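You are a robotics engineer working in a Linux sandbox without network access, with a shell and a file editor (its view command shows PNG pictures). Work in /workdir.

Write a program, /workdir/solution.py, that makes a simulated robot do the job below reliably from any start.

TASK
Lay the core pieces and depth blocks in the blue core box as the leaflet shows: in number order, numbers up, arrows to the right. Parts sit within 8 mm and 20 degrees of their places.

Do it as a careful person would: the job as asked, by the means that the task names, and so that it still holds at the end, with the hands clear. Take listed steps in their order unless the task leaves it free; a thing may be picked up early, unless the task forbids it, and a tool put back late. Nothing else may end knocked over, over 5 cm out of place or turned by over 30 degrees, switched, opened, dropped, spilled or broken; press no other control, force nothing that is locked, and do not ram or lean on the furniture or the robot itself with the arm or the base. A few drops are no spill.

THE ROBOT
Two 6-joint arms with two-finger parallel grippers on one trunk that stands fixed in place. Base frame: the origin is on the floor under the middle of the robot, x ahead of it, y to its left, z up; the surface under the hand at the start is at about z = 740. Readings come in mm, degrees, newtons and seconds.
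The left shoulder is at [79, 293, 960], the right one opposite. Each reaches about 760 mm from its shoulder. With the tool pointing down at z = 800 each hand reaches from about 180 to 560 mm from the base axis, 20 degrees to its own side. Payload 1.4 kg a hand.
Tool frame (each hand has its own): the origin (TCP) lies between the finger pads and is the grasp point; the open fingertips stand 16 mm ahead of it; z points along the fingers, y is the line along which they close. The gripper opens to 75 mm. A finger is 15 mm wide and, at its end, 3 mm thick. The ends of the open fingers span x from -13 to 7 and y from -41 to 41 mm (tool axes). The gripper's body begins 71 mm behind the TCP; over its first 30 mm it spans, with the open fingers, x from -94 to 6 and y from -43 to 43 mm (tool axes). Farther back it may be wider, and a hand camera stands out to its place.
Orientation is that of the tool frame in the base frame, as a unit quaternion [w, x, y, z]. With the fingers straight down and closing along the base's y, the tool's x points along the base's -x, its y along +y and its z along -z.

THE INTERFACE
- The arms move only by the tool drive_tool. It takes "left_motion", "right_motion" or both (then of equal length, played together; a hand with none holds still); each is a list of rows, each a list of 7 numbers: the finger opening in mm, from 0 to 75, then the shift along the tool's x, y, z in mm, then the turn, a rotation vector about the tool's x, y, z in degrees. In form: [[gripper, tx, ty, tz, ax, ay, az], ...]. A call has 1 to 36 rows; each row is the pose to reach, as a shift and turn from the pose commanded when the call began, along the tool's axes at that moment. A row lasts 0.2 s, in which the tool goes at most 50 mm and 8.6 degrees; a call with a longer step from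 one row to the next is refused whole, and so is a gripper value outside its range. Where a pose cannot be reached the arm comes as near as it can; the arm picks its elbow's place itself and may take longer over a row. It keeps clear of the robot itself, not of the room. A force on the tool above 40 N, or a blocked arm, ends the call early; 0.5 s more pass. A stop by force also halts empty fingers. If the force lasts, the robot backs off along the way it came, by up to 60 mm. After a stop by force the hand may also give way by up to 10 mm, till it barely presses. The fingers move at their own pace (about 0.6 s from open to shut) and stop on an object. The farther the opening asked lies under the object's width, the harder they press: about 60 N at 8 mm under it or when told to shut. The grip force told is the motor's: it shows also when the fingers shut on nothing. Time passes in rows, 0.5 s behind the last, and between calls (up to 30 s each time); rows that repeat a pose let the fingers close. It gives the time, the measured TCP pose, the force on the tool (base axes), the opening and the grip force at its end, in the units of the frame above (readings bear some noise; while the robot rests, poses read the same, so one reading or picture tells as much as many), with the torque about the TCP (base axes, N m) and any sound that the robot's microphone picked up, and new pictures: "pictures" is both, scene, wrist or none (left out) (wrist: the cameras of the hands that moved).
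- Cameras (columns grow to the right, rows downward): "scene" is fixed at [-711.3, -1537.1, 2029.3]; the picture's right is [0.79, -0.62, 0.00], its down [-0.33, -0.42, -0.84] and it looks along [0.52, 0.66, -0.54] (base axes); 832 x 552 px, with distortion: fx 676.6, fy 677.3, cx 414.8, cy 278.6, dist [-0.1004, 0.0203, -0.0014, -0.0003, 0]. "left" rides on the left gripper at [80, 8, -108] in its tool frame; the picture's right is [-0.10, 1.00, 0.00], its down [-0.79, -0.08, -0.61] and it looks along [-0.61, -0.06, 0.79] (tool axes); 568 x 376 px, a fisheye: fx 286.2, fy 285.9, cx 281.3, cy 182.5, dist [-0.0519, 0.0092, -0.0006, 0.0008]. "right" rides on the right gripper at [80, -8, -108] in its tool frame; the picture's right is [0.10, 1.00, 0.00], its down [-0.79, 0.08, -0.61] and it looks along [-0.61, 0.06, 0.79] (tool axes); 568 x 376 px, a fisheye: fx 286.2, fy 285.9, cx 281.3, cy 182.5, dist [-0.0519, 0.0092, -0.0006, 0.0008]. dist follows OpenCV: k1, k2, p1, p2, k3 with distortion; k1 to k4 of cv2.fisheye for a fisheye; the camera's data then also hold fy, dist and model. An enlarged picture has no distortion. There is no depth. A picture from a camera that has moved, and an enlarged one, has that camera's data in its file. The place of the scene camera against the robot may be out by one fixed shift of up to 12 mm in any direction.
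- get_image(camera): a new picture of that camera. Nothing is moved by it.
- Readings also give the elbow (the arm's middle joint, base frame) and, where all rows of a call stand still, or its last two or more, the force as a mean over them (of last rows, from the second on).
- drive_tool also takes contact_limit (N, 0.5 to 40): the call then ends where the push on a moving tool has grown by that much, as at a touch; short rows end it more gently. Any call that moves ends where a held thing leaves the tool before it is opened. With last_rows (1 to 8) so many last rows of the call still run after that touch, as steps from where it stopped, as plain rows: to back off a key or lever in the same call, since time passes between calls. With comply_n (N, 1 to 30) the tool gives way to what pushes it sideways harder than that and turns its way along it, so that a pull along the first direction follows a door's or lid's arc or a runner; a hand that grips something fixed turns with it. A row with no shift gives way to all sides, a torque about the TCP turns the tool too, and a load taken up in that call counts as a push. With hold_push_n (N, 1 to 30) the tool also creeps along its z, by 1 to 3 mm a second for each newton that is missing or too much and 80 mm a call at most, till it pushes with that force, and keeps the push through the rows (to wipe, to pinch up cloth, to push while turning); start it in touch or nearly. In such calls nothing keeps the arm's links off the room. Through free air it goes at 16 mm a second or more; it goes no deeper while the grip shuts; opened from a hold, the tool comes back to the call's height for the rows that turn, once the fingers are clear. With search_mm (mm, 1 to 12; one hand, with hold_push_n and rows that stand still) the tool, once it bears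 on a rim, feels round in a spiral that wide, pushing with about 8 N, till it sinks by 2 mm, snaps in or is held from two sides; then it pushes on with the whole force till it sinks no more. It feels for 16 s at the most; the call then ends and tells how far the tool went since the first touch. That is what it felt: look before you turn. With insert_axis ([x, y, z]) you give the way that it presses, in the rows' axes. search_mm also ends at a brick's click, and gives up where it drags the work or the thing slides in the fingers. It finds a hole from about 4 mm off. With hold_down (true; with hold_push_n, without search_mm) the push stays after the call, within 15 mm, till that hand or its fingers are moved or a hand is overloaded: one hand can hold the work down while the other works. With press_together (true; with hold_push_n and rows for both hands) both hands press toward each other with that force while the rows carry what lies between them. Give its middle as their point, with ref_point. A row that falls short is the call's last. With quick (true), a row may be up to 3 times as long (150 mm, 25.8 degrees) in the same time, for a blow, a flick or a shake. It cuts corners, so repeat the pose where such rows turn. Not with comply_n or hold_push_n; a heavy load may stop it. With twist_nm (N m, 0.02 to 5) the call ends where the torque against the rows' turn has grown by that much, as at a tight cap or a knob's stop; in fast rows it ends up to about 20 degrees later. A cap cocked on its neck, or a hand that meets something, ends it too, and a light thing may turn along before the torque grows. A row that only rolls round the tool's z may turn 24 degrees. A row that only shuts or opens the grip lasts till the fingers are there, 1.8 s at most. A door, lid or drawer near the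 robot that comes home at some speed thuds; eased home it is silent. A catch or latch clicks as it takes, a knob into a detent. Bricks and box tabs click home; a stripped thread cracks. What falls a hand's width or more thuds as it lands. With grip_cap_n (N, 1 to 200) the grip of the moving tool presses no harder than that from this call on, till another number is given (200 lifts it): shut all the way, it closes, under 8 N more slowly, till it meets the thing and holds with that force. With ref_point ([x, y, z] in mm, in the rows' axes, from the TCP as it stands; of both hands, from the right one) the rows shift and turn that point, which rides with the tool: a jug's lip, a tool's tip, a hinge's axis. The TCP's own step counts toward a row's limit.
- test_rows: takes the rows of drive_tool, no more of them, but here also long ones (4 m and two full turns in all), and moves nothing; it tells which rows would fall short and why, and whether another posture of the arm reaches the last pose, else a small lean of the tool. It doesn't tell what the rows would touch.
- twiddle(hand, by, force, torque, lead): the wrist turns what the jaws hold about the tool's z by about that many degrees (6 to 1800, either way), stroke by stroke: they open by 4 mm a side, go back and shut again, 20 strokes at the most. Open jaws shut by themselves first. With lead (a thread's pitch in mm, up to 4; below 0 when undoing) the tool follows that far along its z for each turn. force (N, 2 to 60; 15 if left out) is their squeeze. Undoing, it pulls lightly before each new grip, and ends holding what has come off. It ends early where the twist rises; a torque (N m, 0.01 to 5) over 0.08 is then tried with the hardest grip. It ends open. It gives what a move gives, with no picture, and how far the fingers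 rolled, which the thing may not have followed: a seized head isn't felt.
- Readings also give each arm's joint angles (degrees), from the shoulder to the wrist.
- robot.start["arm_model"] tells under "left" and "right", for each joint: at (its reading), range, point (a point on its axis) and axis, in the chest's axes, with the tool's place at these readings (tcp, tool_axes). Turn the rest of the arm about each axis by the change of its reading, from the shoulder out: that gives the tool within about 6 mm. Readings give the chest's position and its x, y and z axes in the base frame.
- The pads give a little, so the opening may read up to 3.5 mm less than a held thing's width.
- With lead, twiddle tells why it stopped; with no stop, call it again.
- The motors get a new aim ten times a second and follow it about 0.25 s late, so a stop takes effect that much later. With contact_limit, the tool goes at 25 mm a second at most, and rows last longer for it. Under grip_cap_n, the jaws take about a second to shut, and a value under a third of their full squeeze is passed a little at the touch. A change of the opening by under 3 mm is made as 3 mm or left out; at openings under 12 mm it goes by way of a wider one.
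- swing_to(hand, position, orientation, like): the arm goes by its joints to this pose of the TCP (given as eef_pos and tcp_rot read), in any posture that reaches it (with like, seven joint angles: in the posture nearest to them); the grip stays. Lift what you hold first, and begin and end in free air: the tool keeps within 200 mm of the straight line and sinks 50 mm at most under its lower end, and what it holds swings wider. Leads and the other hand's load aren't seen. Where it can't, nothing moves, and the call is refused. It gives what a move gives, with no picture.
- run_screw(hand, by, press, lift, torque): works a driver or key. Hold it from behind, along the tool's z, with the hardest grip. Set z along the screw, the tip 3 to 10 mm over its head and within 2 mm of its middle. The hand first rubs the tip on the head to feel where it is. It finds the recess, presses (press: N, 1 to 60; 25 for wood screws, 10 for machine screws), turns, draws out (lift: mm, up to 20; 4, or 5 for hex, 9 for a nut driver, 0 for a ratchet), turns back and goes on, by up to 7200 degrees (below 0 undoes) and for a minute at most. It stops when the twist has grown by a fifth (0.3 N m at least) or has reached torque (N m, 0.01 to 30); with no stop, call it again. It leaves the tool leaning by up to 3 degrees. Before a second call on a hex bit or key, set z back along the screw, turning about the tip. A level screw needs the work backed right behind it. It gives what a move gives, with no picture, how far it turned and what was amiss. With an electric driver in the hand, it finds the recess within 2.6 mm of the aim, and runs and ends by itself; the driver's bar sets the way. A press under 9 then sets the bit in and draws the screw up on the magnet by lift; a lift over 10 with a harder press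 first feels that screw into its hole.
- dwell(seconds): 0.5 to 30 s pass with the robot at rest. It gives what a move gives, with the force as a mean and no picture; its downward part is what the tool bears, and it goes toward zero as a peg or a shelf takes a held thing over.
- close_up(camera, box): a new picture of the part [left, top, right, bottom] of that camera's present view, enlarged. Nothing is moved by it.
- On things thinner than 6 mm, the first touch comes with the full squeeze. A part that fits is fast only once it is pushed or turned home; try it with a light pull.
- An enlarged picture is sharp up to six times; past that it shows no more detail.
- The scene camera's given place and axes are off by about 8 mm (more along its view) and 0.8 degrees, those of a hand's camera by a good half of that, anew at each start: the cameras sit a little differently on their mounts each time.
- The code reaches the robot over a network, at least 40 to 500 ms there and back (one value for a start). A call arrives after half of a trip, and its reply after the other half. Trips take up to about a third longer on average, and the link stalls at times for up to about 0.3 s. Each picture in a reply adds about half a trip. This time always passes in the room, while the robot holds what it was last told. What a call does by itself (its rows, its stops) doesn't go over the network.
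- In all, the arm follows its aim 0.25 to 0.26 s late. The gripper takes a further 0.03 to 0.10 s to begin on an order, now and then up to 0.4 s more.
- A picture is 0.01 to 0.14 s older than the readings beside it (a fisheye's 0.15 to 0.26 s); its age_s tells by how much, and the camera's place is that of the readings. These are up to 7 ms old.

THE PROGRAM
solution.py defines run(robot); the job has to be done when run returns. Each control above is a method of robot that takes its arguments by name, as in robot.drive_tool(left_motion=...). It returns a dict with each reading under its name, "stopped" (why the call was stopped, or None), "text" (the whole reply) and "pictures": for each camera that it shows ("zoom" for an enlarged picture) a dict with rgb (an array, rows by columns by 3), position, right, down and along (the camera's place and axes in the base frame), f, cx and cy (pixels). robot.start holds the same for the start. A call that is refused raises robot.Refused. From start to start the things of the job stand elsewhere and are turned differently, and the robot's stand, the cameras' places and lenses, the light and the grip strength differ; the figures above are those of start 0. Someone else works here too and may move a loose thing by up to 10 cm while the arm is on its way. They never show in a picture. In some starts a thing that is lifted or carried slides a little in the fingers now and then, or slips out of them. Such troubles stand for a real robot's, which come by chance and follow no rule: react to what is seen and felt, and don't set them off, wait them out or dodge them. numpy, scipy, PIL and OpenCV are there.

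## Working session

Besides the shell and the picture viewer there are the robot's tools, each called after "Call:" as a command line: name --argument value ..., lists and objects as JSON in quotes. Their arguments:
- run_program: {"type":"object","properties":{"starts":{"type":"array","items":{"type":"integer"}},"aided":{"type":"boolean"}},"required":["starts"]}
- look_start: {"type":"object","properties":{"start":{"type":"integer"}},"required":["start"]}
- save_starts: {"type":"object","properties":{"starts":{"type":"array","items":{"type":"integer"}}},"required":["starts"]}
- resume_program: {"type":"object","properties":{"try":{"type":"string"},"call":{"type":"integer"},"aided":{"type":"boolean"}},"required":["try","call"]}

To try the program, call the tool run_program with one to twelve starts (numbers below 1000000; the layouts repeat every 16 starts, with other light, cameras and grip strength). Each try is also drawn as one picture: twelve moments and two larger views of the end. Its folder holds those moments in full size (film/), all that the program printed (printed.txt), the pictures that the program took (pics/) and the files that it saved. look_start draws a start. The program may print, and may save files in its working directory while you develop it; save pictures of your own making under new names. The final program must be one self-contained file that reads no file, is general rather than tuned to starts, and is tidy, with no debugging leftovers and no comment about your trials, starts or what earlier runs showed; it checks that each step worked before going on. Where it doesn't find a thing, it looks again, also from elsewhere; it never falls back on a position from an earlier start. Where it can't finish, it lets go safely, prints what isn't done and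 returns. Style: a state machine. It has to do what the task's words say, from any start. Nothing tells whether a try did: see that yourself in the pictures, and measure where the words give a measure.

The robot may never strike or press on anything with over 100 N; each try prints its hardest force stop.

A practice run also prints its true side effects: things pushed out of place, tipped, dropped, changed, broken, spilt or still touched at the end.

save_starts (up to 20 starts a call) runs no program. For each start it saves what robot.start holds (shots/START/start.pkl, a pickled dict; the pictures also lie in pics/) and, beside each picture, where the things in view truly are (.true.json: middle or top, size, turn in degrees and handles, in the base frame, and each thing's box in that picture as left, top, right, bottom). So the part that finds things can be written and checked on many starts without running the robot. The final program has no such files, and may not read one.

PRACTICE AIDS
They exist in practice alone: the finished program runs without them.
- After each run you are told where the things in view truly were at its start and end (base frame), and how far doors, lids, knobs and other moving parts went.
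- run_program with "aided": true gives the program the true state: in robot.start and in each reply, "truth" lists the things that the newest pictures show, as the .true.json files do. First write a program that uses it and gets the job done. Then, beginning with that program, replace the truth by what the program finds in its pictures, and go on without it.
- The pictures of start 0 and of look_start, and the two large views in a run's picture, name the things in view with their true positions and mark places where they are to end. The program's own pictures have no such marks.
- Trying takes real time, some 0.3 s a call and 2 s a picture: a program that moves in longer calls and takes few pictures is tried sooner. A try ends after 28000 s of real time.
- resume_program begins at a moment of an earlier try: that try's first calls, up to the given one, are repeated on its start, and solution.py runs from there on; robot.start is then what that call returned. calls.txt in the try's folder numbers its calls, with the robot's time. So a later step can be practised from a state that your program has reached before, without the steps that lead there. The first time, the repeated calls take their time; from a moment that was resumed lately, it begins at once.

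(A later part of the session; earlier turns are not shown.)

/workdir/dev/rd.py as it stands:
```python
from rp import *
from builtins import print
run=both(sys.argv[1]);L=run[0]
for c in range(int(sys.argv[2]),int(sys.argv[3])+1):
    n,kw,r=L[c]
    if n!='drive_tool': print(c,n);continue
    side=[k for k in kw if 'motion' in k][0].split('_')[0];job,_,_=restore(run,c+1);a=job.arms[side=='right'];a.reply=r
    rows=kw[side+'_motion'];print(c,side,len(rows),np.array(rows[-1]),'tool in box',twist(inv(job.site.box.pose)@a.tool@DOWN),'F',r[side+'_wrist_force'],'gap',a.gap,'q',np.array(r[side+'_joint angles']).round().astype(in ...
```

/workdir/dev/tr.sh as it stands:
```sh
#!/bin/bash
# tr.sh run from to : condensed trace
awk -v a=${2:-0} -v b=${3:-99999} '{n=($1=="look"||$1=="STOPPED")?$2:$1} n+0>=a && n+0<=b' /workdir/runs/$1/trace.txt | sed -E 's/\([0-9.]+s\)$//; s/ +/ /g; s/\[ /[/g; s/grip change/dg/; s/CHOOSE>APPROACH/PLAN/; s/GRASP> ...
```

Call:
run_program --starts '[21,24,25,26,27,28]'

```text
start 21: the program ran to its end; ended at 804 s after 303 calls; force stops 0; side effects: none; picture: runs/014_start21/film.png
truly, at the start (base frame, mm): core box middle [438.0, -7.0, 770.0], turned -83.0 degrees; green depth block middle [356.0, 267.0, 766.0], turned -90.0 degrees; sandstone core piece middle [424.0, -292.0, 765.0], turned -90.0 degrees; sandstone core piece middle [492.0, 381.0, 765.0], turned 90.0 degrees; sandstone core piece middle [288.0, -404.0, 765.0], turned -90.0 degrees; mudstone core piece middle [288.0, 387.0, 765.0], turned -90.0 degrees; mudstone core piece middle [492.0, -398.0, 765.0], turned 90.0 degrees; mudstone core piece middle [424.0, 272.0, 765.0], turned -90.0 degrees; yellow depth block middle [356.0, -287.0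, 766.0], turned -90.0 degrees; limestone core piece middle [356.0, 380.0, 765.0], turned -90.0 degrees; limestone core piece middle [424.0, -400.0, 765.0], turned -90.0 degrees; limestone core piece middle [288.0, 271.0, 765.0], turned 90.0 degrees; shale core piece middle [492.0, -283.0, 765.0], turned -90.0 degrees; orange depth block middle [424.0, 383.0, 766.0], turned -90.0 degrees; shale core piece middle [288.0, -282.0, 765.0], turned 90.0 degrees; shale core piece middle [492.0, 272.0, 765.0], turned -90.0 degrees
truly, at the end (base frame, mm): core box middle [438.0, -7.0, 770.0], turned -84.0 degrees; green depth block middle [492.0, 153.0, 770.0], turned -86.0 degrees; sandstone core piece middle [497.0, 105.0, 769.0], turned -84.0 degrees; sandstone core piece middle [505.0, 35.0, 769.0], turned -84.0 degrees; sandstone core piece middle [515.0, -46.0, 769.0], turned -84.0 degrees; mudstone core piece middle [523.0, -117.0, 769.0], turned -84.0 degrees; mudstone core piece middle [428.0, 112.0, 769.0], turned -84.0 degrees; mudstone core piece middle [433.0, 50.0, 769.0], turned -84.0 degrees; yellow depth block middle [440.0, 5.0, 770.0], turned -84.0 degrees; limestone core piece middle [446.0, -59.0, 769.0], turned -83.0 degrees; limestone core piece middle [455.0, -131.0, 769.0], turned -84.0 degrees; limestone core piece middle [358.0, 111.0, 769.0], turned -84.0 degrees; shale core piece middle [367.0, 53.0, 769.0], turned -84.0 degrees; orange depth block middle [371.0, 5.0, 770.0], turned -83.0 degrees; shale core piece middle [379.0, -55.0, 769.0], turned -83.0 degrees; shale core piece middle [384.0, -118.0, 769.0], turned -84.0 degrees
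home 16 along [1, 0, 0, -3, -3, 0, -1, -4, -3, -4, 0, -3, -3, -3, -3, -3] max [4.1 2.1 0.2 3.6 1.2 2.1] moves 20 failed looks 0 stops 0 searches 0 diverts 0 calls 304 ['All parts lie in the box as the leaflet shows.']

start 24: the program ran to its end; ended at 1089 s after 384 calls; force stops 0; side effects: none; picture: runs/014_start24/film.png
truly, at the start (base frame, mm): core box middle [469.0, -64.0, 770.0], turned -92.0 degrees; green depth block middle [406.0, 217.0, 766.0], turned -90.0 degrees; sandstone core piece middle [474.0, -342.0, 765.0], turned -90.0 degrees; sandstone core piece middle [542.0, 331.0, 765.0], turned 90.0 degrees; sandstone core piece middle [338.0, -454.0, 765.0], turned -90.0 degrees; mudstone core piece middle [338.0, 337.0, 765.0], turned -90.0 degrees; mudstone core piece middle [542.0, -448.0, 765.0], turned 90.0 degrees; mudstone core piece middle [474.0, 222.0, 765.0], turned -90.0 degrees; yellow depth block middle [406.0, -337.0, 766.0], turned -90.0 degrees; limestone core piece middle [406.0, 330.0, 765.0], turned -90.0 degrees; limestone core piece middle [474.0, -450.0, 765.0], turned -90.0 degrees; limestone core piece middle [338.0, 221.0, 765.0], turned 90.0 degrees; shale core piece middle [542.0, -333.0, 765.0], turned -90.0 degrees; orange depth block middle [474.0, 333.0, 766.0], turned -90.0 degrees; shale core piece middle [338.0, -332.0, 765.0], turned 90.0 degrees; shale core piece middle [542.0, 222.0, 765.0], turned -90.0 degrees
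truly, at the end (base frame, mm): core box middle [471.0, -64.0, 770.0], turned -92.0 degrees; green depth block middle [547.0, 88.0, 770.0], turned -90.0 degrees; sandstone core piece middle [546.0, 38.0, 769.0], turned -92.0 degrees; sandstone core piece middle [545.0, -35.0, 769.0], turned -92.0 degrees; sandstone core piece middle [541.0, -116.0, 769.0], turned -92.0 degrees; mudstone core piece middle [538.0, -187.0, 769.0], turned -92.0 degrees; mudstone core piece middle [477.0, 54.0, 769.0], turned -92.0 degrees; mudstone core piece middle [474.0, -8.0, 769.0], turned -92.0 degrees; yellow depth block middle [475.0, -54.0, 770.0], turned -92.0 degrees; limestone core piece middle [473.0, -119.0, 769.0], turned -92.0 degrees; limestone core piece middle [470.0, -191.0, 769.0], turned -92.0 degrees; limestone core piece middle [409.0, 62.0, 769.0], turned -92.0 degrees; shale core piece middle [411.0, 4.0, 769.0], turned -92.0 degrees; orange depth block middle [406.0, -45.0, 770.0], turned -92.0 degrees; shale core piece middle [406.0, -105.0, 769.0], turned -92.0 degrees; shale core piece middle [404.0, -167.0, 769.0], turned -92.0 degrees
home 16 along [-2, -1, 0, -1, -2, 0, -1, -3, -2, -3, 1, -2, -1, -2, -2, 0] max [2.9 2.4 0.2 2.7 1.6 2. ] moves 23 failed looks 0 stops 0 searches 1 diverts 0 calls 385 ['All parts lie in the box as the leaflet shows.']

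start 25: the program ran to its end; ended at 948 s after 334 calls; force stops 0; side effects: none; picture: runs/014_start25/film.png
truly, at the start (base frame, mm): core box middle [348.0, -63.0, 770.0], turned -88.0 degrees; green depth block middle [306.0, 217.0, 766.0], turned -90.0 degrees; sandstone core piece middle [374.0, -342.0, 765.0], turned -90.0 degrees; sandstone core piece middle [442.0, 331.0, 765.0], turned 90.0 degrees; sandstone core piece middle [238.0, -454.0, 765.0], turned -90.0 degrees; mudstone core piece middle [238.0, 337.0, 765.0], turned -90.0 degrees; mudstone core piece middle [442.0, -448.0, 765.0], turned 90.0 degrees; mudstone core piece middle [374.0, 222.0, 765.0], turned -90.0 degrees; yellow depth block middle [306.0, -337.0, 766.0], turned -90.0 degrees; limestone core piece middle [306.0, 330.0, 765.0], turned -90.0 degrees; limestone core piece middle [374.0, -450.0, 765.0], turned -90.0 degrees; limestone core piece middle [238.0, 221.0, 765.0], turned 90.0 degrees; shale core piece middle [442.0, -333.0, 765.0], turned -90.0 degrees; orange depth block middle [374.0, 333.0, 766.0], turned -90.0 degrees; shale core piece middle [238.0, -332.0, 765.0], turned 90.0 degrees; shale core piece middle [442.0, 222.0, 765.0], turned -90.0 degrees
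truly, at the end (base frame, mm): core box middle [349.0, -63.0, 770.0], turned -88.0 degrees; green depth block middle [413.0, 93.0, 770.0], turned -89.0 degrees; sandstone core piece middle [416.0, 41.0, 769.0], turned -88.0 degrees; sandstone core piece middle [417.0, -27.0, 769.0], turned -88.0 degrees; sandstone core piece middle [422.0, -108.0, 769.0], turned -88.0 degrees; mudstone core piece middle [423.0, -178.0, 769.0], turned -88.0 degrees; mudstone core piece middle [347.0, 58.0, 769.0], turned -87.0 degrees; mudstone core piece middle [347.0, -5.0, 769.0], turned -88.0 degrees; yellow depth block middle [351.0, -51.0, 770.0], turned -88.0 degrees; limestone core piece middle [353.0, -116.0, 769.0], turned -87.0 degrees; limestone core piece middle [356.0, -188.0, 769.0], turned -88.0 degrees; limestone core piece middle [277.0, 60.0, 769.0], turned -88.0 degrees; shale core piece middle [282.0, 2.0, 769.0], turned -88.0 degrees; orange depth block middle [283.0, -46.0, 770.0], turned -87.0 degrees; shale core piece middle [286.0, -107.0, 769.0], turned -87.0 degrees; shale core piece middle [286.0, -168.0, 769.0], turned -88.0 degrees
home 16 along [1, 3, 0, -3, -4, -1, -2, -4, -3, -3, 0, -3, -3, -4, -4, -2] max [4.3 2.  0.3 1.9 0.7 1.7] moves 17 failed looks 0 stops 0 searches 6 diverts 0 calls 335 ['All parts lie in the box as the leaflet shows.']

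start 26: the program ran to its end; ended at 1363 s after 534 calls; force stops 0; side effects: none; picture: runs/014_start26/film.png
truly, at the start (base frame, mm): core box middle [376.0, 97.0, 770.0], turned -87.0 degrees; green depth block middle [306.0, 367.0, 766.0], turned -90.0 degrees; sandstone core piece middle [374.0, -192.0, 765.0], turned -90.0 degrees; sandstone core piece middle [442.0, 481.0, 765.0], turned 90.0 degrees; sandstone core piece middle [238.0, -304.0, 765.0], turned -90.0 degrees; mudstone core piece middle [238.0, 487.0, 765.0], turned -90.0 degrees; mudstone core piece middle [442.0, -298.0, 765.0], turned 90.0 degrees; mudstone core piece middle [374.0, 372.0, 765.0], turned -90.0 degrees; yellow depth block middle [306.0, -187.0, 766.0], turned -90.0 degrees; limestone core piece middle [306.0, 480.0, 765.0], turned -90.0 degrees; limestone core piece middle [374.0, -300.0, 765.0], turned -90.0 degrees; limestone core piece middle [238.0, 371.0, 765.0], turned 90.0 degrees; shale core piece middle [442.0, -183.0, 765.0], turned -90.0 degrees; orange depth block middle [374.0, 483.0, 766.0], turned -90.0 degrees; shale core piece middle [238.0, -182.0, 765.0], turned 90.0 degrees; shale core piece middle [442.0, 372.0, 765.0], turned -90.0 degrees
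truly, at the end (base frame, mm): core box middle [377.0, 97.0, 770.0], turned -87.0 degrees; green depth block middle [302.0, 364.0, 767.0], turned -91.0 degrees; sandstone core piece middle [441.0, 208.0, 769.0], turned -87.0 degrees; sandstone core piece middle [444.0, 134.0, 769.0], turned -87.0 degrees; sandstone core piece middle [450.0, 53.0, 769.0], turned -86.0 degrees; mudstone core piece middle [455.0, -20.0, 769.0], turned -87.0 degrees; mudstone core piece middle [371.0, 216.0, 769.0], turned -87.0 degrees; mudstone core piece middle [375.0, 152.0, 769.0], turned -88.0 degrees; yellow depth block middle [380.0, 106.0, 770.0], turned -88.0 degrees; limestone core piece middle [306.0, 480.0, 765.0], turned -90.0 degrees; limestone core piece middle [385.0, -30.0, 769.0], turned -87.0 degrees; limestone core piece middle [303.0, 219.0, 769.0], turned -87.0 degrees; shale core piece middle [308.0, 161.0, 769.0], turned -87.0 degrees; orange depth block middle [310.0, 111.0, 770.0], turned -86.0 degrees; shale core piece middle [314.0, 51.0, 769.0], turned -86.0 degrees; shale core piece middle [316.0, -11.0, 769.0], turned -86.0 degrees
home 14 along [-118, -3, 0, -2, -1, 1, 1, -1, -11, -2, 0, -2, -2, -3, -3, -4] max [117.6 324.6  10.5 171.1  17.5   7.6] moves 38 failed looks 2 stops 1 searches 32 diverts 0 calls 535 ['The core piece 12 slipped out of the hand.', 'Not in place: depth block 12.0, core piece 7']

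start 27: the program ran to its end; ended at 1016 s after 355 calls; force stops 0; side effects: none; picture: runs/014_start27/film.png
truly, at the start (base frame, mm): core box middle [357.0, 43.0, 770.0], turned -90.0 degrees; green depth block middle [306.0, 317.0, 766.0], turned -90.0 degrees; sandstone core piece middle [374.0, -242.0, 765.0], turned -90.0 degrees; sandstone core piece middle [442.0, 431.0, 765.0], turned 90.0 degrees; sandstone core piece middle [238.0, -354.0, 765.0], turned -90.0 degrees; mudstone core piece middle [238.0, 437.0, 765.0], turned -90.0 degrees; mudstone core piece middle [442.0, -348.0, 765.0], turned 90.0 degrees; mudstone core piece middle [374.0, 322.0, 765.0], turned -90.0 degrees; yellow depth block middle [306.0, -237.0, 766.0], turned -90.0 degrees; limestone core piece middle [306.0, 430.0, 765.0], turned -90.0 degrees; limestone core piece middle [374.0, -350.0, 765.0], turned -90.0 degrees; limestone core piece middle [238.0, 321.0, 765.0], turned 90.0 degrees; shale core piece middle [442.0, -233.0, 765.0], turned -90.0 degrees; orange depth block middle [374.0, 433.0, 766.0], turned -90.0 degrees; shale core piece middle [238.0, -232.0, 765.0], turned 90.0 degrees; shale core piece middle [442.0, 322.0, 765.0], turned -90.0 degrees
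truly, at the end (base frame, mm): core box middle [359.0, 42.0, 770.0], turned -90.0 degrees; green depth block middle [429.0, 195.0, 770.0], turned -90.0 degrees; sandstone core piece middle [429.0, 147.0, 769.0], turned -90.0 degrees; sandstone core piece middle [429.0, 75.0, 769.0], turned -91.0 degrees; sandstone core piece middle [431.0, -7.0, 769.0], turned -90.0 degrees; mudstone core piece middle [430.0, -78.0, 769.0], turned -90.0 degrees; mudstone core piece middle [362.0, 162.0, 769.0], turned -90.0 degrees; mudstone core piece middle [360.0, 99.0, 769.0], turned -90.0 degrees; yellow depth block middle [362.0, 51.0, 770.0], turned -90.0 degrees; limestone core piece middle [360.0, -13.0, 769.0], turned -90.0 degrees; limestone core piece middle [362.0, -85.0, 769.0], turned -90.0 degrees; limestone core piece middle [292.0, 167.0, 769.0], turned -91.0 degrees; shale core piece middle [295.0, 108.0, 769.0], turned -90.0 degrees; orange depth block middle [293.0, 59.0, 770.0], turned -90.0 degrees; shale core piece middle [295.0, -1.0, 769.0], turned -90.0 degrees; shale core piece middle [292.0, -63.0, 769.0], turned -91.0 degrees
home 16 along [1, -1, 1, -2, -2, -1, 0, -1, -1, -2, 1, 0, 0, -2, -2, -2] max [2.5 2.  0.2 4.2 1.4 0.7] moves 22 failed looks 0 stops 2 searches 6 diverts 0 calls 356 ['The core piece 3 slipped out of the hand.', 'The core piece 5 slipped out of the hand.', 'All parts lie in the box as the leaflet shows.']

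start 28: the program ran to its end; ended at 833 s after 306 calls; force stops 0; side effects: none; picture: runs/014_start28/film.png
truly, at the start (base frame, mm): core box middle [393.0, -62.0, 770.0], turned -89.0 degrees; green depth block middle [356.0, 217.0, 766.0], turned -90.0 degrees; sandstone core piece middle [424.0, -342.0, 765.0], turned -90.0 degrees; sandstone core piece middle [492.0, 331.0, 765.0], turned 90.0 degrees; sandstone core piece middle [288.0, -454.0, 765.0], turned -90.0 degrees; mudstone core piece middle [288.0, 337.0, 765.0], turned -90.0 degrees; mudstone core piece middle [492.0, -448.0, 765.0], turned 90.0 degrees; mudstone core piece middle [424.0, 222.0, 765.0], turned -90.0 degrees; yellow depth block middle [356.0, -337.0, 766.0], turned -90.0 degrees; limestone core piece middle [356.0, 330.0, 765.0], turned -90.0 degrees; limestone core piece middle [424.0, -450.0, 765.0], turned -90.0 degrees; limestone core piece middle [288.0, 221.0, 765.0], turned 90.0 degrees; shale core piece middle [492.0, -333.0, 765.0], turned -90.0 degrees; orange depth block middle [424.0, 333.0, 766.0], turned -90.0 degrees; shale core piece middle [288.0, -332.0, 765.0], turned 90.0 degrees; shale core piece middle [492.0, 222.0, 765.0], turned -90.0 degrees
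truly, at the end (base frame, mm): core box middle [394.0, -62.0, 770.0], turned -89.0 degrees; green depth block middle [462.0, 94.0, 770.0], turned -89.0 degrees; sandstone core piece middle [462.0, 46.0, 769.0], turned -89.0 degrees; sandstone core piece middle [463.0, -27.0, 769.0], turned -90.0 degrees; sandstone core piece middle [464.0, -111.0, 769.0], turned -89.0 degrees; mudstone core piece middle [465.0, -181.0, 769.0], turned -89.0 degrees; mudstone core piece middle [394.0, 59.0, 769.0], turned -89.0 degrees; mudstone core piece middle [394.0, -6.0, 769.0], turned -90.0 degrees; yellow depth block middle [397.0, -52.0, 770.0], turned -89.0 degrees; limestone core piece middle [395.0, -116.0, 769.0], turned -89.0 degrees; limestone core piece middle [397.0, -189.0, 769.0], turned -89.0 degrees; limestone core piece middle [325.0, 62.0, 769.0], turned -89.0 degrees; shale core piece middle [328.0, 3.0, 769.0], turned -89.0 degrees; orange depth block middle [328.0, -45.0, 770.0], turned -89.0 degrees; shale core piece middle [329.0, -105.0, 769.0], turned -89.0 degrees; shale core piece middle [329.0, -168.0, 769.0], turned -89.0 degrees
home 16 along [-1, -4, -2, 0, -2, -1, 0, -2, -1, -2, 1, -1, -1, -2, -1, 0] max [3.5 2.3 0.2 2.4 1.4 0.5] moves 19 failed looks 0 stops 0 searches 0 diverts 0 calls 307 ['All parts lie in the box as the leaflet shows.']
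```

```bash
cd /workdir; W=170 dev/tr.sh 014_start26 0 110; grep -E "look" runs/014_start26/trace.txt | head -20 | cut -c1-260
```

```text
 look 10 left FAILED[0.42, 0.52] [1.6 2.6 2.8] 0.2s 
 look 12 left FAILED[0.36] [0. -0. 0.3] 0.2s 
 look 22 right [0.74] [0.2 -0.2 0.2] 1.8s BOX MOVED [-0.8 -2.2 0. 0. 0. 0.2] 1:[367. -191. 765.] y-91 r1 p-0; 3:[229.8 -306. 765. ] y-90 r1 p-0; 5:[433.7 -307.7 765.1] y9
 look 24 right [0.86, 0.94] [0.4 0. 0.2] 0.9s 11:[230.3 -190.7 764.9] y90 r-0 p0
24 SURVEY>CHOOSE 
 look 27 left [0.98, 0.75] [0.2 0.1 0.2] 8.8s NOT SEEN; 6:[369.1 363.1 765. ] y-90 r0 p-0; 7:[613.6 126.4 765.4] y-92 r180 p-0 LOOSE; 12:[437.2 362.9 765. ] y-90 r-0 p-0
 look 29 left [0.93] [0. -0.2 -0. ] 0.9s NOT SEEN
 look 31 left [0.94, 0.82] [0.4 -1.3 -0.5] 1.6s NOT SEEN
 look 35 right [0.94] [-0.2 0.1 -0.2] 0.2s NOT SEEN
 look 39 left [0.95, 0.69] [-0.1 0.4 0.2] 2.5s NOT SEEN; 9:[232.3 364.2 765.1] y90 r-1 p0
 look 41 left [0.87, 0.79] [0.6 0.2 -0.2] 0.6s 12.0:[299. 365.1 764.8] y89 r91 p-3
41 SEARCH>CHOOSE 
 look 43 left [0.98, 0.8] [-0.7 -0.7 0.2] 0.2s NOT SEEN
 look 45 left [0.93] [-0.1 0.3 0.1] 0.3s NOT SEEN
 look 47 left [0.94, 0.8] [0.4 -1.2 -0.4] 0.3s NOT SEEN
 look 51 right [0.95] [-0.3 0. -0.3] 0.2s NOT SEEN
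 look 55 left [0.94, 0.74] [0. 0.5 0.1] 0.9s NOT SEEN
 look 57 left [0.85, 0.81] [0.8 0.1 -0.2] 0.9s NOT SEEN
 look 59 left [0.92] [-1.4 -0.7 -0.1] 0.2s DOUBT 9; NOT SEEN
 look 61 left [0.85, 0.86] [0.7 0.5 -0. ] 1.1s NOT SEEN
 look 63 left [0.96, 0.81] [0.8 -0.9 -0.2] 0.8s 2:[436.4 480.2 765.1] y90 r-1 p0; 12.7:[368.6 480.1 765. ] y89 r-1 p-1
63 SEARCH>CHOOSE 
 look 65 left [0.98, 0.81] [-0.3 0.6 0.2] 0.1s NOT SEEN
 look 67 left [0.93] [-0.2 0.7 -0.2] 0.2s NOT SEEN
 look 69 left [0.94, 0.79] [0.2 -0.9 -0.4] 0.2s NOT SEEN
 look 73 right [0.94] [-0.1 -0. -0. ] 0.2s NOT SEEN
 look 77 left [0.95, 0.76] [0.1 0.6 0. ] 0.2s NOT SEEN
 look 79 left [0.87, 0.83] [0.8 0.1 0. ] 0.2s NOT SEEN
 look 81 left [0.92] [-1.3 -1. 0. ] 0.2s DOUBT 9; NOT SEEN
 look 83 left [0.86, 0.85] [0.8 0.4 -0.1] 0.3s NOT SEEN
 look 85 left [0.97, 0.88] [0.6 -0.8 0. ] 0.3s NOT SEEN
 look 87 left [0.81, 0.89] [-0.2 -0.9 -0.2] 0.4s 4:[231.9 480.5 765. ] y-90 r2 p-0
87 SEARCH>CHOOSE 
87 PLAN 12.0:[298.2 365.3 764.8] y89 r91 p-3 | left cost 11.0 relay -> [298. 365. 765.] r30  [-23. -2.] -> [34. -2.] 
 look 89 left [0.86, 0.93] [0.4 0.7 -0.4] 0.3s DOUBT 12.7
93 GRASP>SHIFT gap 23.0 dg [-0.3 0. -0. 0. 0.2 -0. ] F [-1.7, -0.7, 1.3] 
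98 SHIFT>RELEASE miss [-1.4 1.5 1.2 13.4 -0.1 0.6] F [1.2, -0.2, -1.7] 
 look 101 left [0.75, 0.86] [-0.3 -0.2 -0.2] 1.1s DOUBT 7; 12.0:[296.2 361.7 765.6] y-90 r-51 p-1
101 REL 12.0:[296.2 361.7 765.6] y-90 r-51 p-1 off [-3.6 2.1 -0.5 3.6 32.1 -174.2] 
 look 104 left [0.95] [-0.7 0. 0.8] 6.9s 7:[688.1 68.1 766.7] y-101 r-180 p2 LOOSE
104 SEARCH>CHOOSE 
 look 106 left [0.89] [0.5 -0.6 -0.6] 0.4s 12.7:[367.4 480.5 765.1] y-90 r-1 p-0
106 SEARCH>CHOOSE 
106 PLAN 12.0:[296. 361.8 765.6] y-90 r-51 p-1 | left cost 4.5 relay -> [296. 362. 766.] r0  [-23. 1.] -> [26. 1.] 
 look 108 left [0.86, 0.94] [0.6 0.9 -0.4] 0.9s 12.0:[296.6 361.7 765.3] y-91 r44 p-0
108 APPROACH>CHOOSE 
108 PLAN 12.0:[296.6 361.7 765.3] y-91 r44 p-0 | left cost 3.9 HOME -> [432. 253. 769.] r0  [30. -0.] -> [-12. -1.] 
The core piece 12 slipped out of the hand.
Not in place: depth block 12.0, core piece 7
12.0:[297.3 361.9 765.5] y-91 r45 p1 [-117.6 -129.1 -3.8 44.5 -2.7 -3.7]
1:[435.1 209.5 769.3] y-87 r0 p-0 [-2.9 -0. 0. 0.3 0. -0.2]
2:[437.8 129.2 769.4] y-87 r-0 p-0 [0.5 -1.9 0.1 -0.3 0. -0.2]
3:[444.2 50.6 769.4] y-86 r-0 p0 [-2. 0.1 0.1 -0.4 -0.1 0.4]
4:[449.4 -26.5 769.4] y-87 r-1 p0 [-1.2 0.9 0.1 -1. -0. -0.2]
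5:[365.1 216.9 769.4] y-87 r-0 p-0 [1.2 -1.6 0.1 -0.1 0. -0.1]
6:[369.4 144.4 769.3] y-87 r0 p-0 [0.8 -1.3 0. 0.3 0. -0.3]
12.4:[374.3 103.4 769.5] y-88 r1 p-0 [-1.2 1.2 0.2 1.1 0.1 -0.8]
7:[700. 71. 758.8] y-99 r172 p-4 LOOSE [-10.9 324.6 -10.5 171.1 -17.5 -7.6]
8:[379.5 -36.4 769.4] y-87 r-1 p0 [-2.1 -1.4 0.1 -0.6 -0. -0. ]
9:[296.9 219.9 769.4] y-87 r-0 p-0 [-0.2 -1.5 0.1 -0.1 0. -0.1]
10:[302.1 153.8 769.3] y-87 r0 p-0 [-2.3 -0. 0. 0.1 0. 0.1]
12.7:[303.2 108.7 769.5] y-86 r-2 p-0 [-1.5 -1.4 0.2 -1.9 0.3 0.5]
11:[307.9 53.7 769.4] y-86 r0 p0 [-3. 0.2 0.1 0.5 -0.1 0.5]
12:[310.2 -18.4 769.4] y-87 r0 p-0 [-2.9 -1.6 0.1 0.4 0. 0.2]
12.9:[312.5 -58.1 769.5] y-86 r-2 p0 [-4.4 -1.5 0.2 -2.4 -0.3 0.4]
[(array([369.9, 94.4]), (-86.8)), (array([334. , 422.4]), (-90.0)), (array([333.7, -248.1]), (-90.0))]
[array([0.1, 1.1, -0.1, 1. , -0.1, 4.3, -0.8, 1.8, -3.4, 0.1, -1.3, -2.2, -2.1, -1.3, -0. , -0.1, 0.3]), array([-0.1, 0.5, 0.3, 1.6, -0.2, -1.1, 2.1, -1.8, -2.4, -0.1, -0
   look 10 left FAILED[0.42, 0.52] [1.6 2.6 2.8] 0.2s  
   look 12 left FAILED[0.36] [ 0.  -0.   0.3] 0.2s  
   look 22 right [0.74] [ 0.2 -0.2  0.2] 1.8s BOX MOVED [-0.8 -2.2  0.   0.   0.   0.2] 1:[ 367. -191.  765.] y-91 r1 p-0; 3:[ 229.8 -306.   765. ] y-90 r1 p-0; 5:[ 433.7 -307.7  765.1] y90 r-0 p0; 12.4:[ 298.8 -190.7  765.1] y-89 r-1 p-0; 8:[ 365.9 -307.1  76
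   look 24 right [0.86, 0.94] [0.4 0.  0.2] 0.9s  11:[ 230.3 -190.7  764.9] y90 r-0 p0
   look 27 left [0.98, 0.75] [0.2 0.1 0.2] 8.8s  NOT SEEN; 6:[369.1 363.1 765. ] y-90 r0 p-0; 7:[613.6 126.4 765.4] y-92 r180 p-0 LOOSE; 12:[437.2 362.9 765. ] y-90 r-0 p-0
   look 29 left [0.93] [ 0.  -0.2 -0. ] 0.9s  NOT SEEN
   look 31 left [0.94, 0.82] [ 0.4 -1.3 -0.5] 1.6s  NOT SEEN
   look 35 right [0.94] [-0.2  0.1 -0.2] 0.2s  NOT SEEN
   look 39 left [0.95, 0.69] [-0.1  0.4  0.2] 2.5s  NOT SEEN; 9:[232.3 364.2 765.1] y90 r-1 p0
   look 41 left [0.87, 0.79] [ 0.6  0.2 -0.2] 0.6s  12.0:[299.  365.1 764.8] y89 r91 p-3
   look 43 left [0.98, 0.8] [-0.7 -0.7  0.2] 0.2s  NOT SEEN
   look 45 left [0.93] [-0.1  0.3  0.1] 0.3s  NOT SEEN
   look 47 left [0.94, 0.8] [ 0.4 -1.2 -0.4] 0.3s  NOT SEEN
   look 51 right [0.95] [-0.3  0.  -0.3] 0.2s  NOT SEEN
   look 55 left [0.94, 0.74] [0.  0.5 0.1] 0.9s  NOT SEEN
   look 57 left [0.85, 0.81] [ 0.8  0.1 -0.2] 0.9s  NOT SEEN
   look 59 left [0.92] [-1.4 -0.7 -0.1] 0.2s  DOUBT 9; NOT SEEN
   look 61 left [0.85, 0.86] [ 0.7  0.5 -0. ] 1.1s  NOT SEEN
   look 63 left [0.96, 0.81] [ 0.8 -0.9 -0.2] 0.8s  2:[436.4 480.2 765.1] y90 r-1 p0; 12.7:[368.6 480.1 765. ] y89 r-1 p-1
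   look 65 left [0.98, 0.81] [-0.3  0.6  0.2] 0.1s  NOT SEEN
```

```bash
cd /workdir; W=150 dev/tr.sh 014_start26 109 175 | grep -v "NOT SEEN$" | head -50; cd dev; python rp.py 014_start26 10 27 41 89 101 108 | cut -c1-250
```

```text
113 GRASP>CHOOSE gap 38.0 dg [-0. -0. 0. -0. 0. 0.] F [-0.2, 0.3, -1.1] 
113 PLAN 12.0:[297.2 361.7 765.1] y-91 r44 p-0 | left cost 3.8 HOME -> [432. 253. 769.] r0  [30. -0.] -> [-12. -1.] 
118 GRASP>CHOOSE gap 38.0 dg [-0. 0. 0. -0. 0. -0.] F [1.3, 1.3, -0.2] 
118 PLAN 12.0:[297. 361.8 765.2] y-90 r43 p-0 | left cost 3.6 HOME -> [432. 253. 769.] r0  [30. -0.] -> [-11. -1.] 
123 GRASP>CHOOSE gap 38.0 dg [0. 0. 0. 0. 0. -0.] F [-0.3, 1.5, -0.9] 
123 PLAN 12.0:[296.8 361.8 765.2] y-91 r43 p-0 | left cost 3.5 HOME -> [432. 253. 769.] r0  [30. -0.] -> [-11. -1.] 
128 GRASP>CHOOSE gap 38.0 dg [-0. -0. 0. -0. 0. -0.] F [-1.2, 0.1, -0.8] 
128 PLAN 12.0:[296.8 361.9 765.1] y-91 r43 p-0 | left cost 3.5 HOME -> [432. 253. 769.] r0  [30. -0.] -> [-11. -1.] 
133 GRASP>CHOOSE gap 38.0 dg [0. 0. 0. -0. -0. -0.] F [0.8, 0.0, -2.4] 
133 PLAN 12.0:[296.7 362. 765.1] y-91 r43 p-0 | left cost 3.5 HOME -> [432. 253. 769.] r0  [30. -0.] -> [-11. -1.] 
138 GRASP>CHOOSE gap 38.0 dg [0. 0. 0. 0. 0. 0.] F [0.3, -1.2, -0.6] 
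138 PLAN 12.0:[296.6 362.1 765.2] y-91 r43 p-0 | left cost 3.5 HOME -> [432. 253. 769.] r0  [30. -0.] -> [-10. -1.] 
143 GRASP>CHOOSE gap 38.0 dg [0. 0. 0. -0. 0. 0.] F [1.1, -0.8, -0.6] 
143 PLAN 12.0:[296.6 362.1 765.1] y-91 r43 p-0 | left cost 3.5 HOME -> [432. 253. 769.] r0  [30. -0.] -> [-10. -1.] 
148 GRASP>CHOOSE gap 38.0 dg [-0. 0. 0. -0. -0. 0.] F [-0.2, 0.6, -1.7] 
148 PLAN 12.0:[296.6 362. 765.2] y-91 r42 p-0 | left cost 3.4 HOME -> [432. 253. 769.] r0  [30. -0.] -> [-10. -1.] 
153 GRASP>CHOOSE gap 38.0 dg [0. 0. 0. 0. -0. -0.] F [-0.3, -0.9, -2.6] 
153 PLAN 12.0:[296.6 362.1 765.2] y-91 r43 p-0 | left cost 3.5 HOME -> [432. 253. 769.] r0  [30. -0.] -> [-10. -1.] 
158 GRASP>CHOOSE gap 38.0 dg [-0. -0. 0. 0. 0. -0.] F [0.5, -1.1, -0.9] 
158 PLAN 12.0:[296.6 362.1 765.1] y-91 r42 p-0 | left cost 3.5 HOME -> [432. 253. 769.] r0  [30. -0.] -> [-10. -1.] 
163 GRASP>CHOOSE gap 38.0 dg [0. 0. 0. 0. 0. 0.] F [-1.3, 0.3, -2.0] 
163 PLAN 12.0:[296.6 362.1 765.2] y-91 r42 p-0 | left cost 3.5 HOME -> [432. 253. 769.] r0  [30. -0.] -> [-10. -1.] 
168 GRASP>CHOOSE gap 38.0 dg [0. 0. 0. 0. -0. 0.] F [0.6, 0.1, -2.3] 
168 PLAN 12.0:[296.7 362. 765.2] y-91 r43 p-0 | left cost 3.5 HOME -> [432. 253. 769.] r0  [30. -0.] -> [-10. -1.] 
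173 GRASP>CHOOSE gap 38.0 dg [0. -0. -0. -0. -0. 0.] F [-0.7, -0.3, -1.4] 
173 PLAN 12.0:[296.7 362. 765.2] y-90 r42 p-0 | left cost 3.4 HOME -> [432. 253. 769.] r0  [30. -0.] -> [-10. -1.] 
10 FAIL doubt [] 0.2s 
27 False doubt [] 9.4s 6:[369.1 363.1 765. ] y-90 r0 p-0; 7:[613.6 126.4 765.4] y-92 r180 p-0 LOOSE; 12:[437.2 362.9 765. ] y-90 r-0 p-0
41 True doubt [] 0.5s 12.0:[299.  365.1 764.8] y89 r91 p-3
89 True doubt ['12.7'] 0.3s 12.0:[298.6 364.5 765.3] y90 r88 p-0; 4:[231.8 480.7 765. ] y-90 r-0 p-0; 6:[367.7 364.6 765. ] y-90 r-1 p0; 9:[231.7 364.5 765. ] y90 r-0 p-0
101 True doubt ['7', '12.7'] 1.0s 12.0:[296.2 361.7 765.6] y-90 r-51 p-1; 6:[368.2 364.4 765. ] y-90 r1 p0; 9:[232.  364.4 764.7] y90 r0 p-0; 12:[435.5 364.5 765. ] y-90 r0 p-0
108 True doubt [] 0.8s 12.0:[296.6 361.7 765.3] y-91 r44 p-0; 4:[231.7 480.8 765. ] y-90 r-0 p-0; 6:[367.6 364.6 765. ] y-90 r-1 p0; 9:[231.5 364.6 765. ] y90 r-0 p-0; 12.7:[367.7 480.2 765.1] y-90 r0 p0
```

View /tmp/m.png

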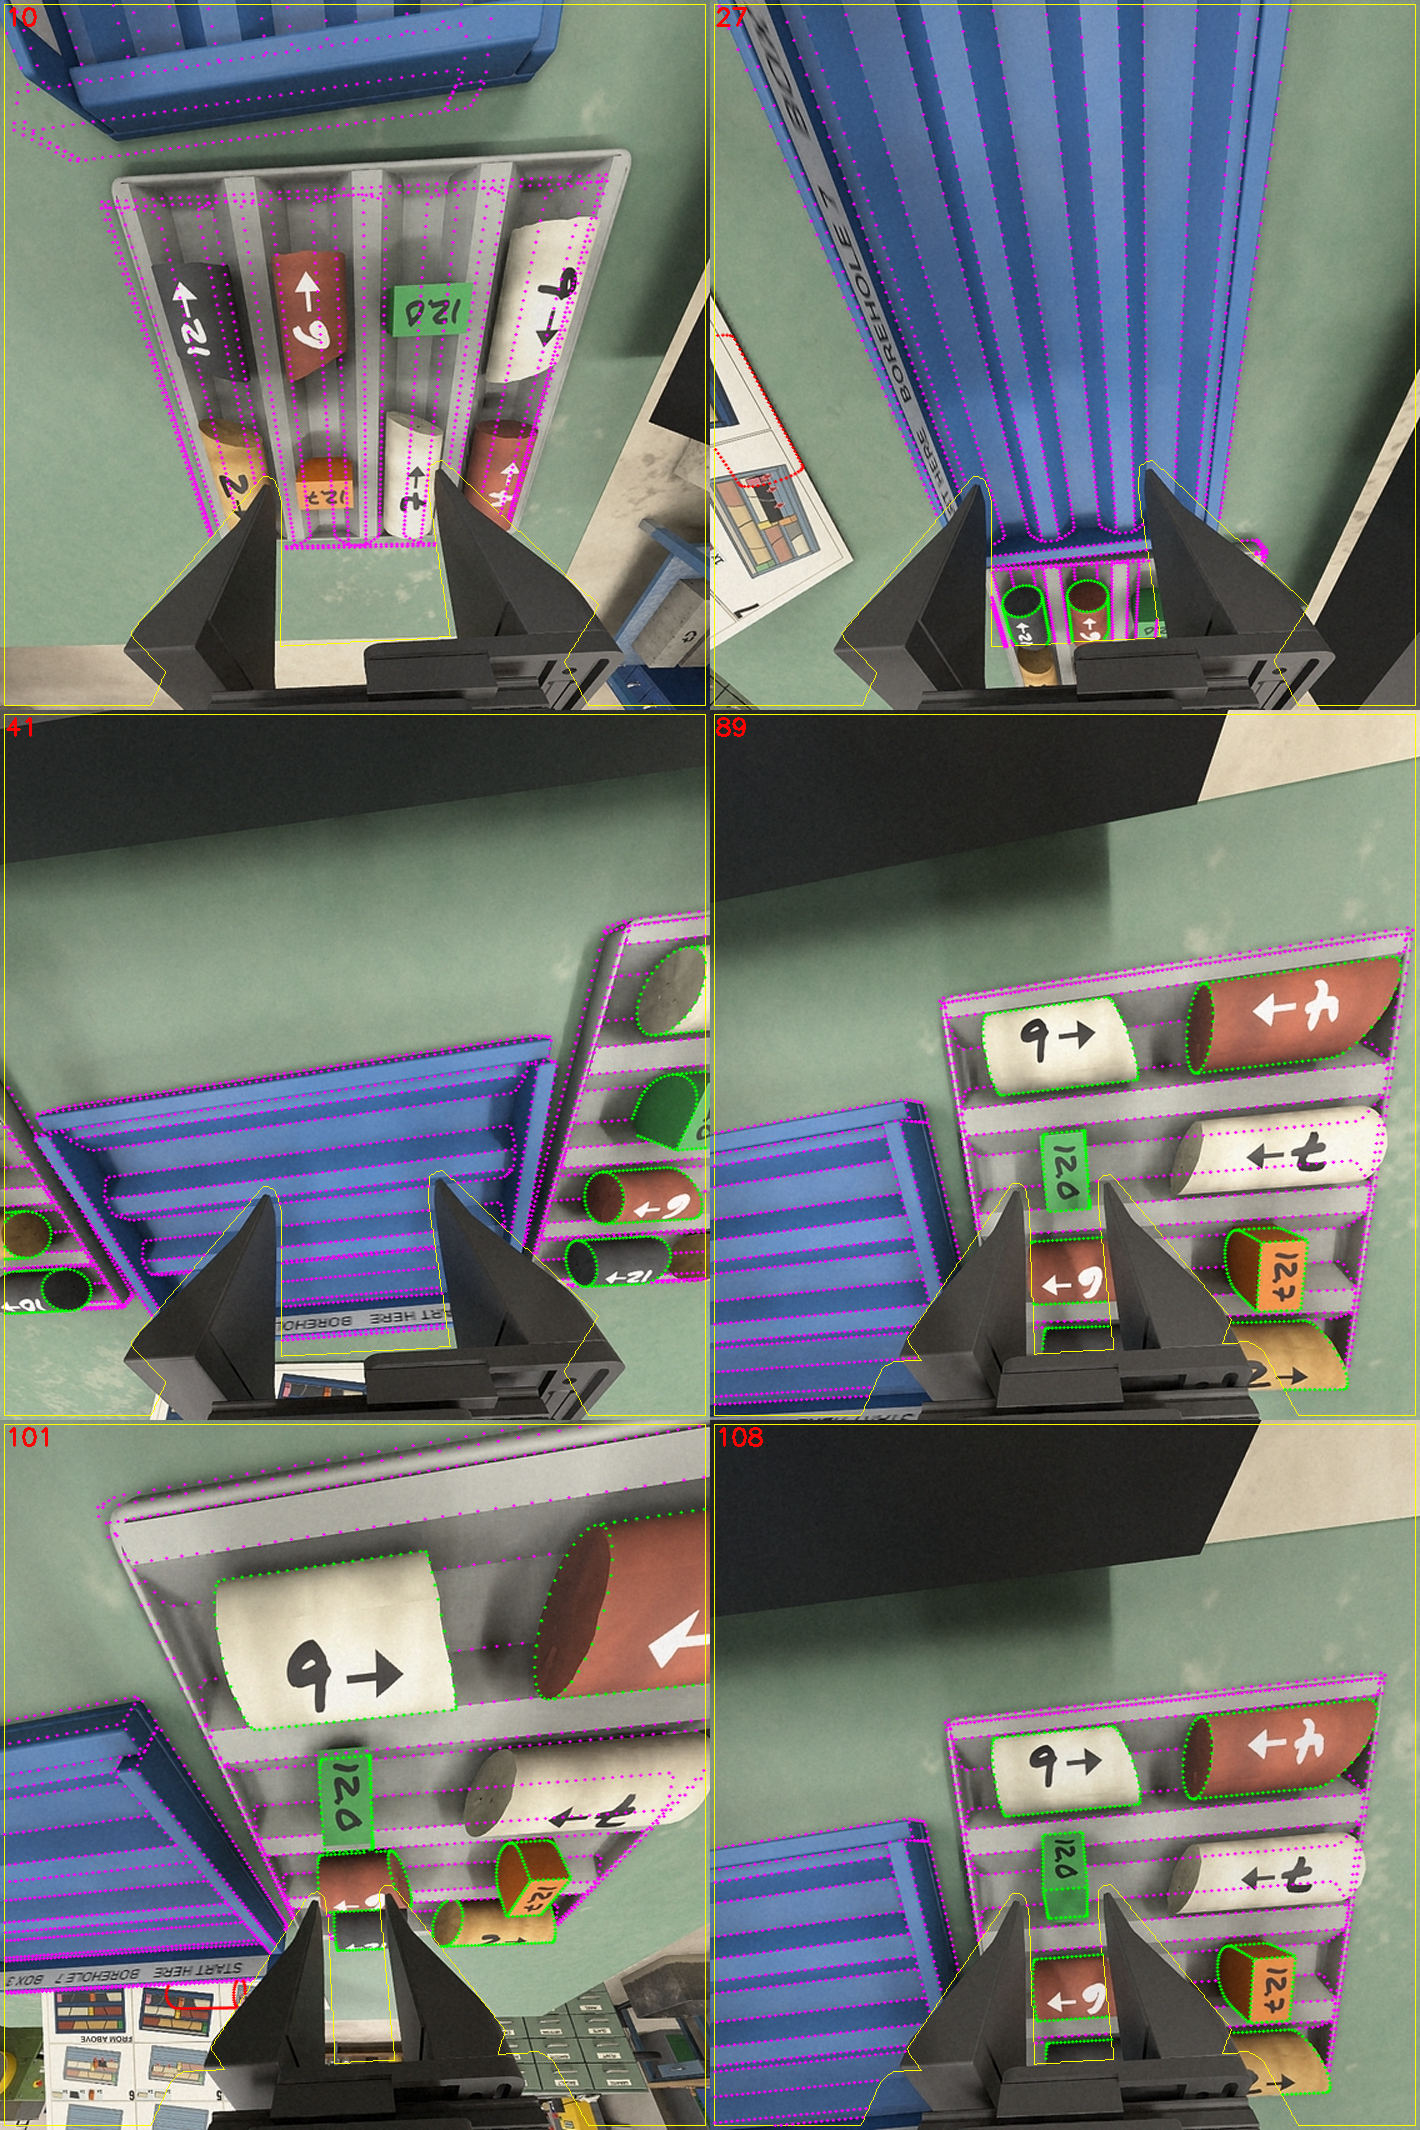

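```bash
cd /workdir/dev; python rd.py 014_start26 90 116 | cut -c1-220; cd ..; W=150 dev/tr.sh 014_start26 175 600 | grep -E "7:|STOPP|SEARCH" | grep -v "12.7:" | head -30
```

```text
90 left 5 [ 38.  -20.3   2.8  50.1  -2.5  -1.8  -1.1] tool in box [-272.9  -41.4   38.3  -16.6   17.5   85.6] F [0.5, 0.1, 1.5] gap 38.0 q [-10  43   0 102  56  94 -14]  
91 left 2 [38.   1.4 -1.1  0.7  0.1  0.3 -0. ] tool in box [-272.6  -44.9   37.6  -17.    18.    85.5] F [3.1, 1.0, -2.1] gap 38.0 q [-10  43   0 102  56  94 -14]  
92 left 2 [38.  -1.6 -0.3 -1.2  0.1 -0.3 -0.2] tool in box [-272.4  -42.6   38.2  -17.1   17.9   85.7] F [-1.8, -0.3, 0.3] gap 38.0 q [-10  44   0 101  56  94 -14]  
93 left 3 [0. 0. 0. 0. 0. 0. 0.] tool in box [-272.4  -42.8   38.1  -17.1   17.8   85.8] F [-1.7, -0.7, 1.3] gap 23.0 q [-10  44   0 102  56  94 -13]  
94 left 17 [  0.   22.    1.1  -7.3  -2.  -58.3   0.6] tool in box [-272.7  -56.6   45.9   15.4  -19.7   85.8] F [0.9, -0.9, -0.1] gap 23.0 q [-18   5   0 150   4  82 -20]  
95 left 6 [  0.    4.5   1.7  -0.7  -0.5 -13.4   0.2] tool in box [-272.8  -56.6   45.9   15.4  -19.7   85.8] F [2.0, 0.0, -0.5] gap 23.0 q [-18   5   0 150   4  82 -20]  
96 left 5 [  0.    4.5   1.6  -0.7  -0.5 -13.4   0.2] tool in box [-272.8  -56.6   45.9   15.4  -19.7   85.8] F [1.4, -0.1, -0.8] gap 23.0 q [-18   5   0 150   4  82 -20]  
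97 left 5 [  0.    4.5   1.6  -0.7  -0.5 -13.4   0.2] tool in box [-272.8  -56.7   45.9   15.4  -19.7   85.8] F [1.0, -0.7, 0.0] gap 23.0 q [-18   5   0 150   4  82 -20]  
98 left 5 [  0.    4.4   1.6  -0.6  -0.5 -13.4   0.2] tool in box [-272.8  -56.7   45.9   15.4  -19.7   85.8] F [1.2, -0.2, -1.7] gap 23.0 q [-18   5   0 150   4  82 -20]  
99 left 3 [30.  0.  0.  0.  0.  0.  0.] tool in box [-273.2  -56.5   46.2   15.3  -20.    86. ] F [1.4, 0.2, -0.9] gap 30.0 q [-18   5   0 150   4  81 -20]  
100 left 6 [ 30.  -22.4  -0.3 -50.2   0.   -0.   -0. ] tool in box [-272.8  -54.9  101.6   15.5  -20.1   85.9] F [0.5, 0.8, -2.8] gap 30.0 q [-18  -6   0 144  21  81 -20]  
101 close_up
102 left 36 [  75.  -209.3 -127.7   59.2   -0.2    9.2  -66.5] tool in box [-121.9  145.6  134.    -3.5  -21.7  151.1] F [-6.1, 0.6, 0.0] gap 75.0 q [ 3 33  0 88 43 85 65]  
103 left 18 [ 75.   -6.6 -94.2  22.4  -2.8   1.1 -25.1] tool in box [-79.7 231.7 139.1  -9.5 -18.9 176.3] F [-4.5, 0.6, -0.7] gap 75.0 q [ 6 55  0 49 62 86 93]  
104 close_up
105 left 25 [  75.  -340.1  232.8  -88.2  -13.1   -0.4    0. ] tool in box [-446.5   32.5  141.2   -9.     0.3  176.8] F [-0.7, -0.7, -1.7] gap 75.0 q [-43  42   0  71  70  87  43]  
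106 close_up
107 left 24 [ 38.  180.2  53.6  61.5 -21.7  15.4  87.4] tool in box [-268.2  -48.7   96.9  -17.7   19.8   86. ] F [0.3, -0.3, 0.8] gap 38.0 q [ -9  36   0  99  67  94 -12]  
108 close_up
109 left 35 [ 38.   22.8   1.9   4.   -4.  -55.8   1. ] tool in box [-272.6  -71.5   97.3   24.3  -25.1   83.4] F [-0.2, -0.5, -0.8] gap 38.0 q [-19 -18   0 156  11  80 -22]  
110 close_up
111 left 5 [38.  27.9 -3.1 47.2  0.1 -0.9 -0.8] tool in box [-273.   -70.1   76.2   24.8  -26.1   83.9] F [0.3, -1.7, 0.5] gap 38.0 q [-20 -13   0 160   2  80 -22]  
112 left 5 [ 38.  -30.3   2.8 -45.8   0.   -0.   -0. ] tool in box [-271.5  -67.3  130.2   24.5  -26.3   83.7] F [-0.2, 0.3, -1.1] gap 38.0 q [-19 -23   0 151  20  80 -21]  
113 close_up
114 left 7 [38.  20.3 -1.5 25.5 -0.3  0.7  0.1] tool in box [-271.9  -71.1   99.6   24.2  -25.2   84.1] F [-0.8, 0.8, 0.1] gap 38.0 q [-19 -18   0 156  11  80 -21]  
115 close_up
116 left 5 [38.  29.3 -3.1 49.   0.2 -0.4  0.2] tool in box [-272.9  -69.3   75.4   24.1  -25.7   83.7] F [1.1, 0.6, 0.4] gap 38.0 q [-20 -12   0 159   2  80 -22]  
214 SEARCH>CHOOSE 
229 SEARCH>CHOOSE 
245 SEARCH>CHOOSE 
340 SEARCH>CHOOSE 
342 SEARCH>CHOOSE 
363 SEARCH>CHOOSE 
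365 SEARCH>CHOOSE 
367 SEARCH>CHOOSE 
369 SEARCH>CHOOSE 
371 SEARCH>CHOOSE 
373 SEARCH>CHOOSE 
375 SEARCH>CHOOSE 
377 SEARCH>CHOOSE 
379 SEARCH>CHOOSE 
381 SEARCH>CHOOSE 
383 SEARCH>CHOOSE 
385 SEARCH>CHOOSE 
387 SEARCH>CHOOSE 
389 SEARCH>CHOOSE 
391 SEARCH>CHOOSE 
393 SEARCH>CHOOSE 
395 SEARCH>CHOOSE 
397 SEARCH>CHOOSE 
399 SEARCH>CHOOSE 
401 SEARCH>CHOOSE 
 STOPPED 483 stopped in row 5 (left hand): the held thing left the tool; the commanded pose is now the measured one
487 SEARCH>CHOOSE 
532 SEARCH>CHOOSE 
```

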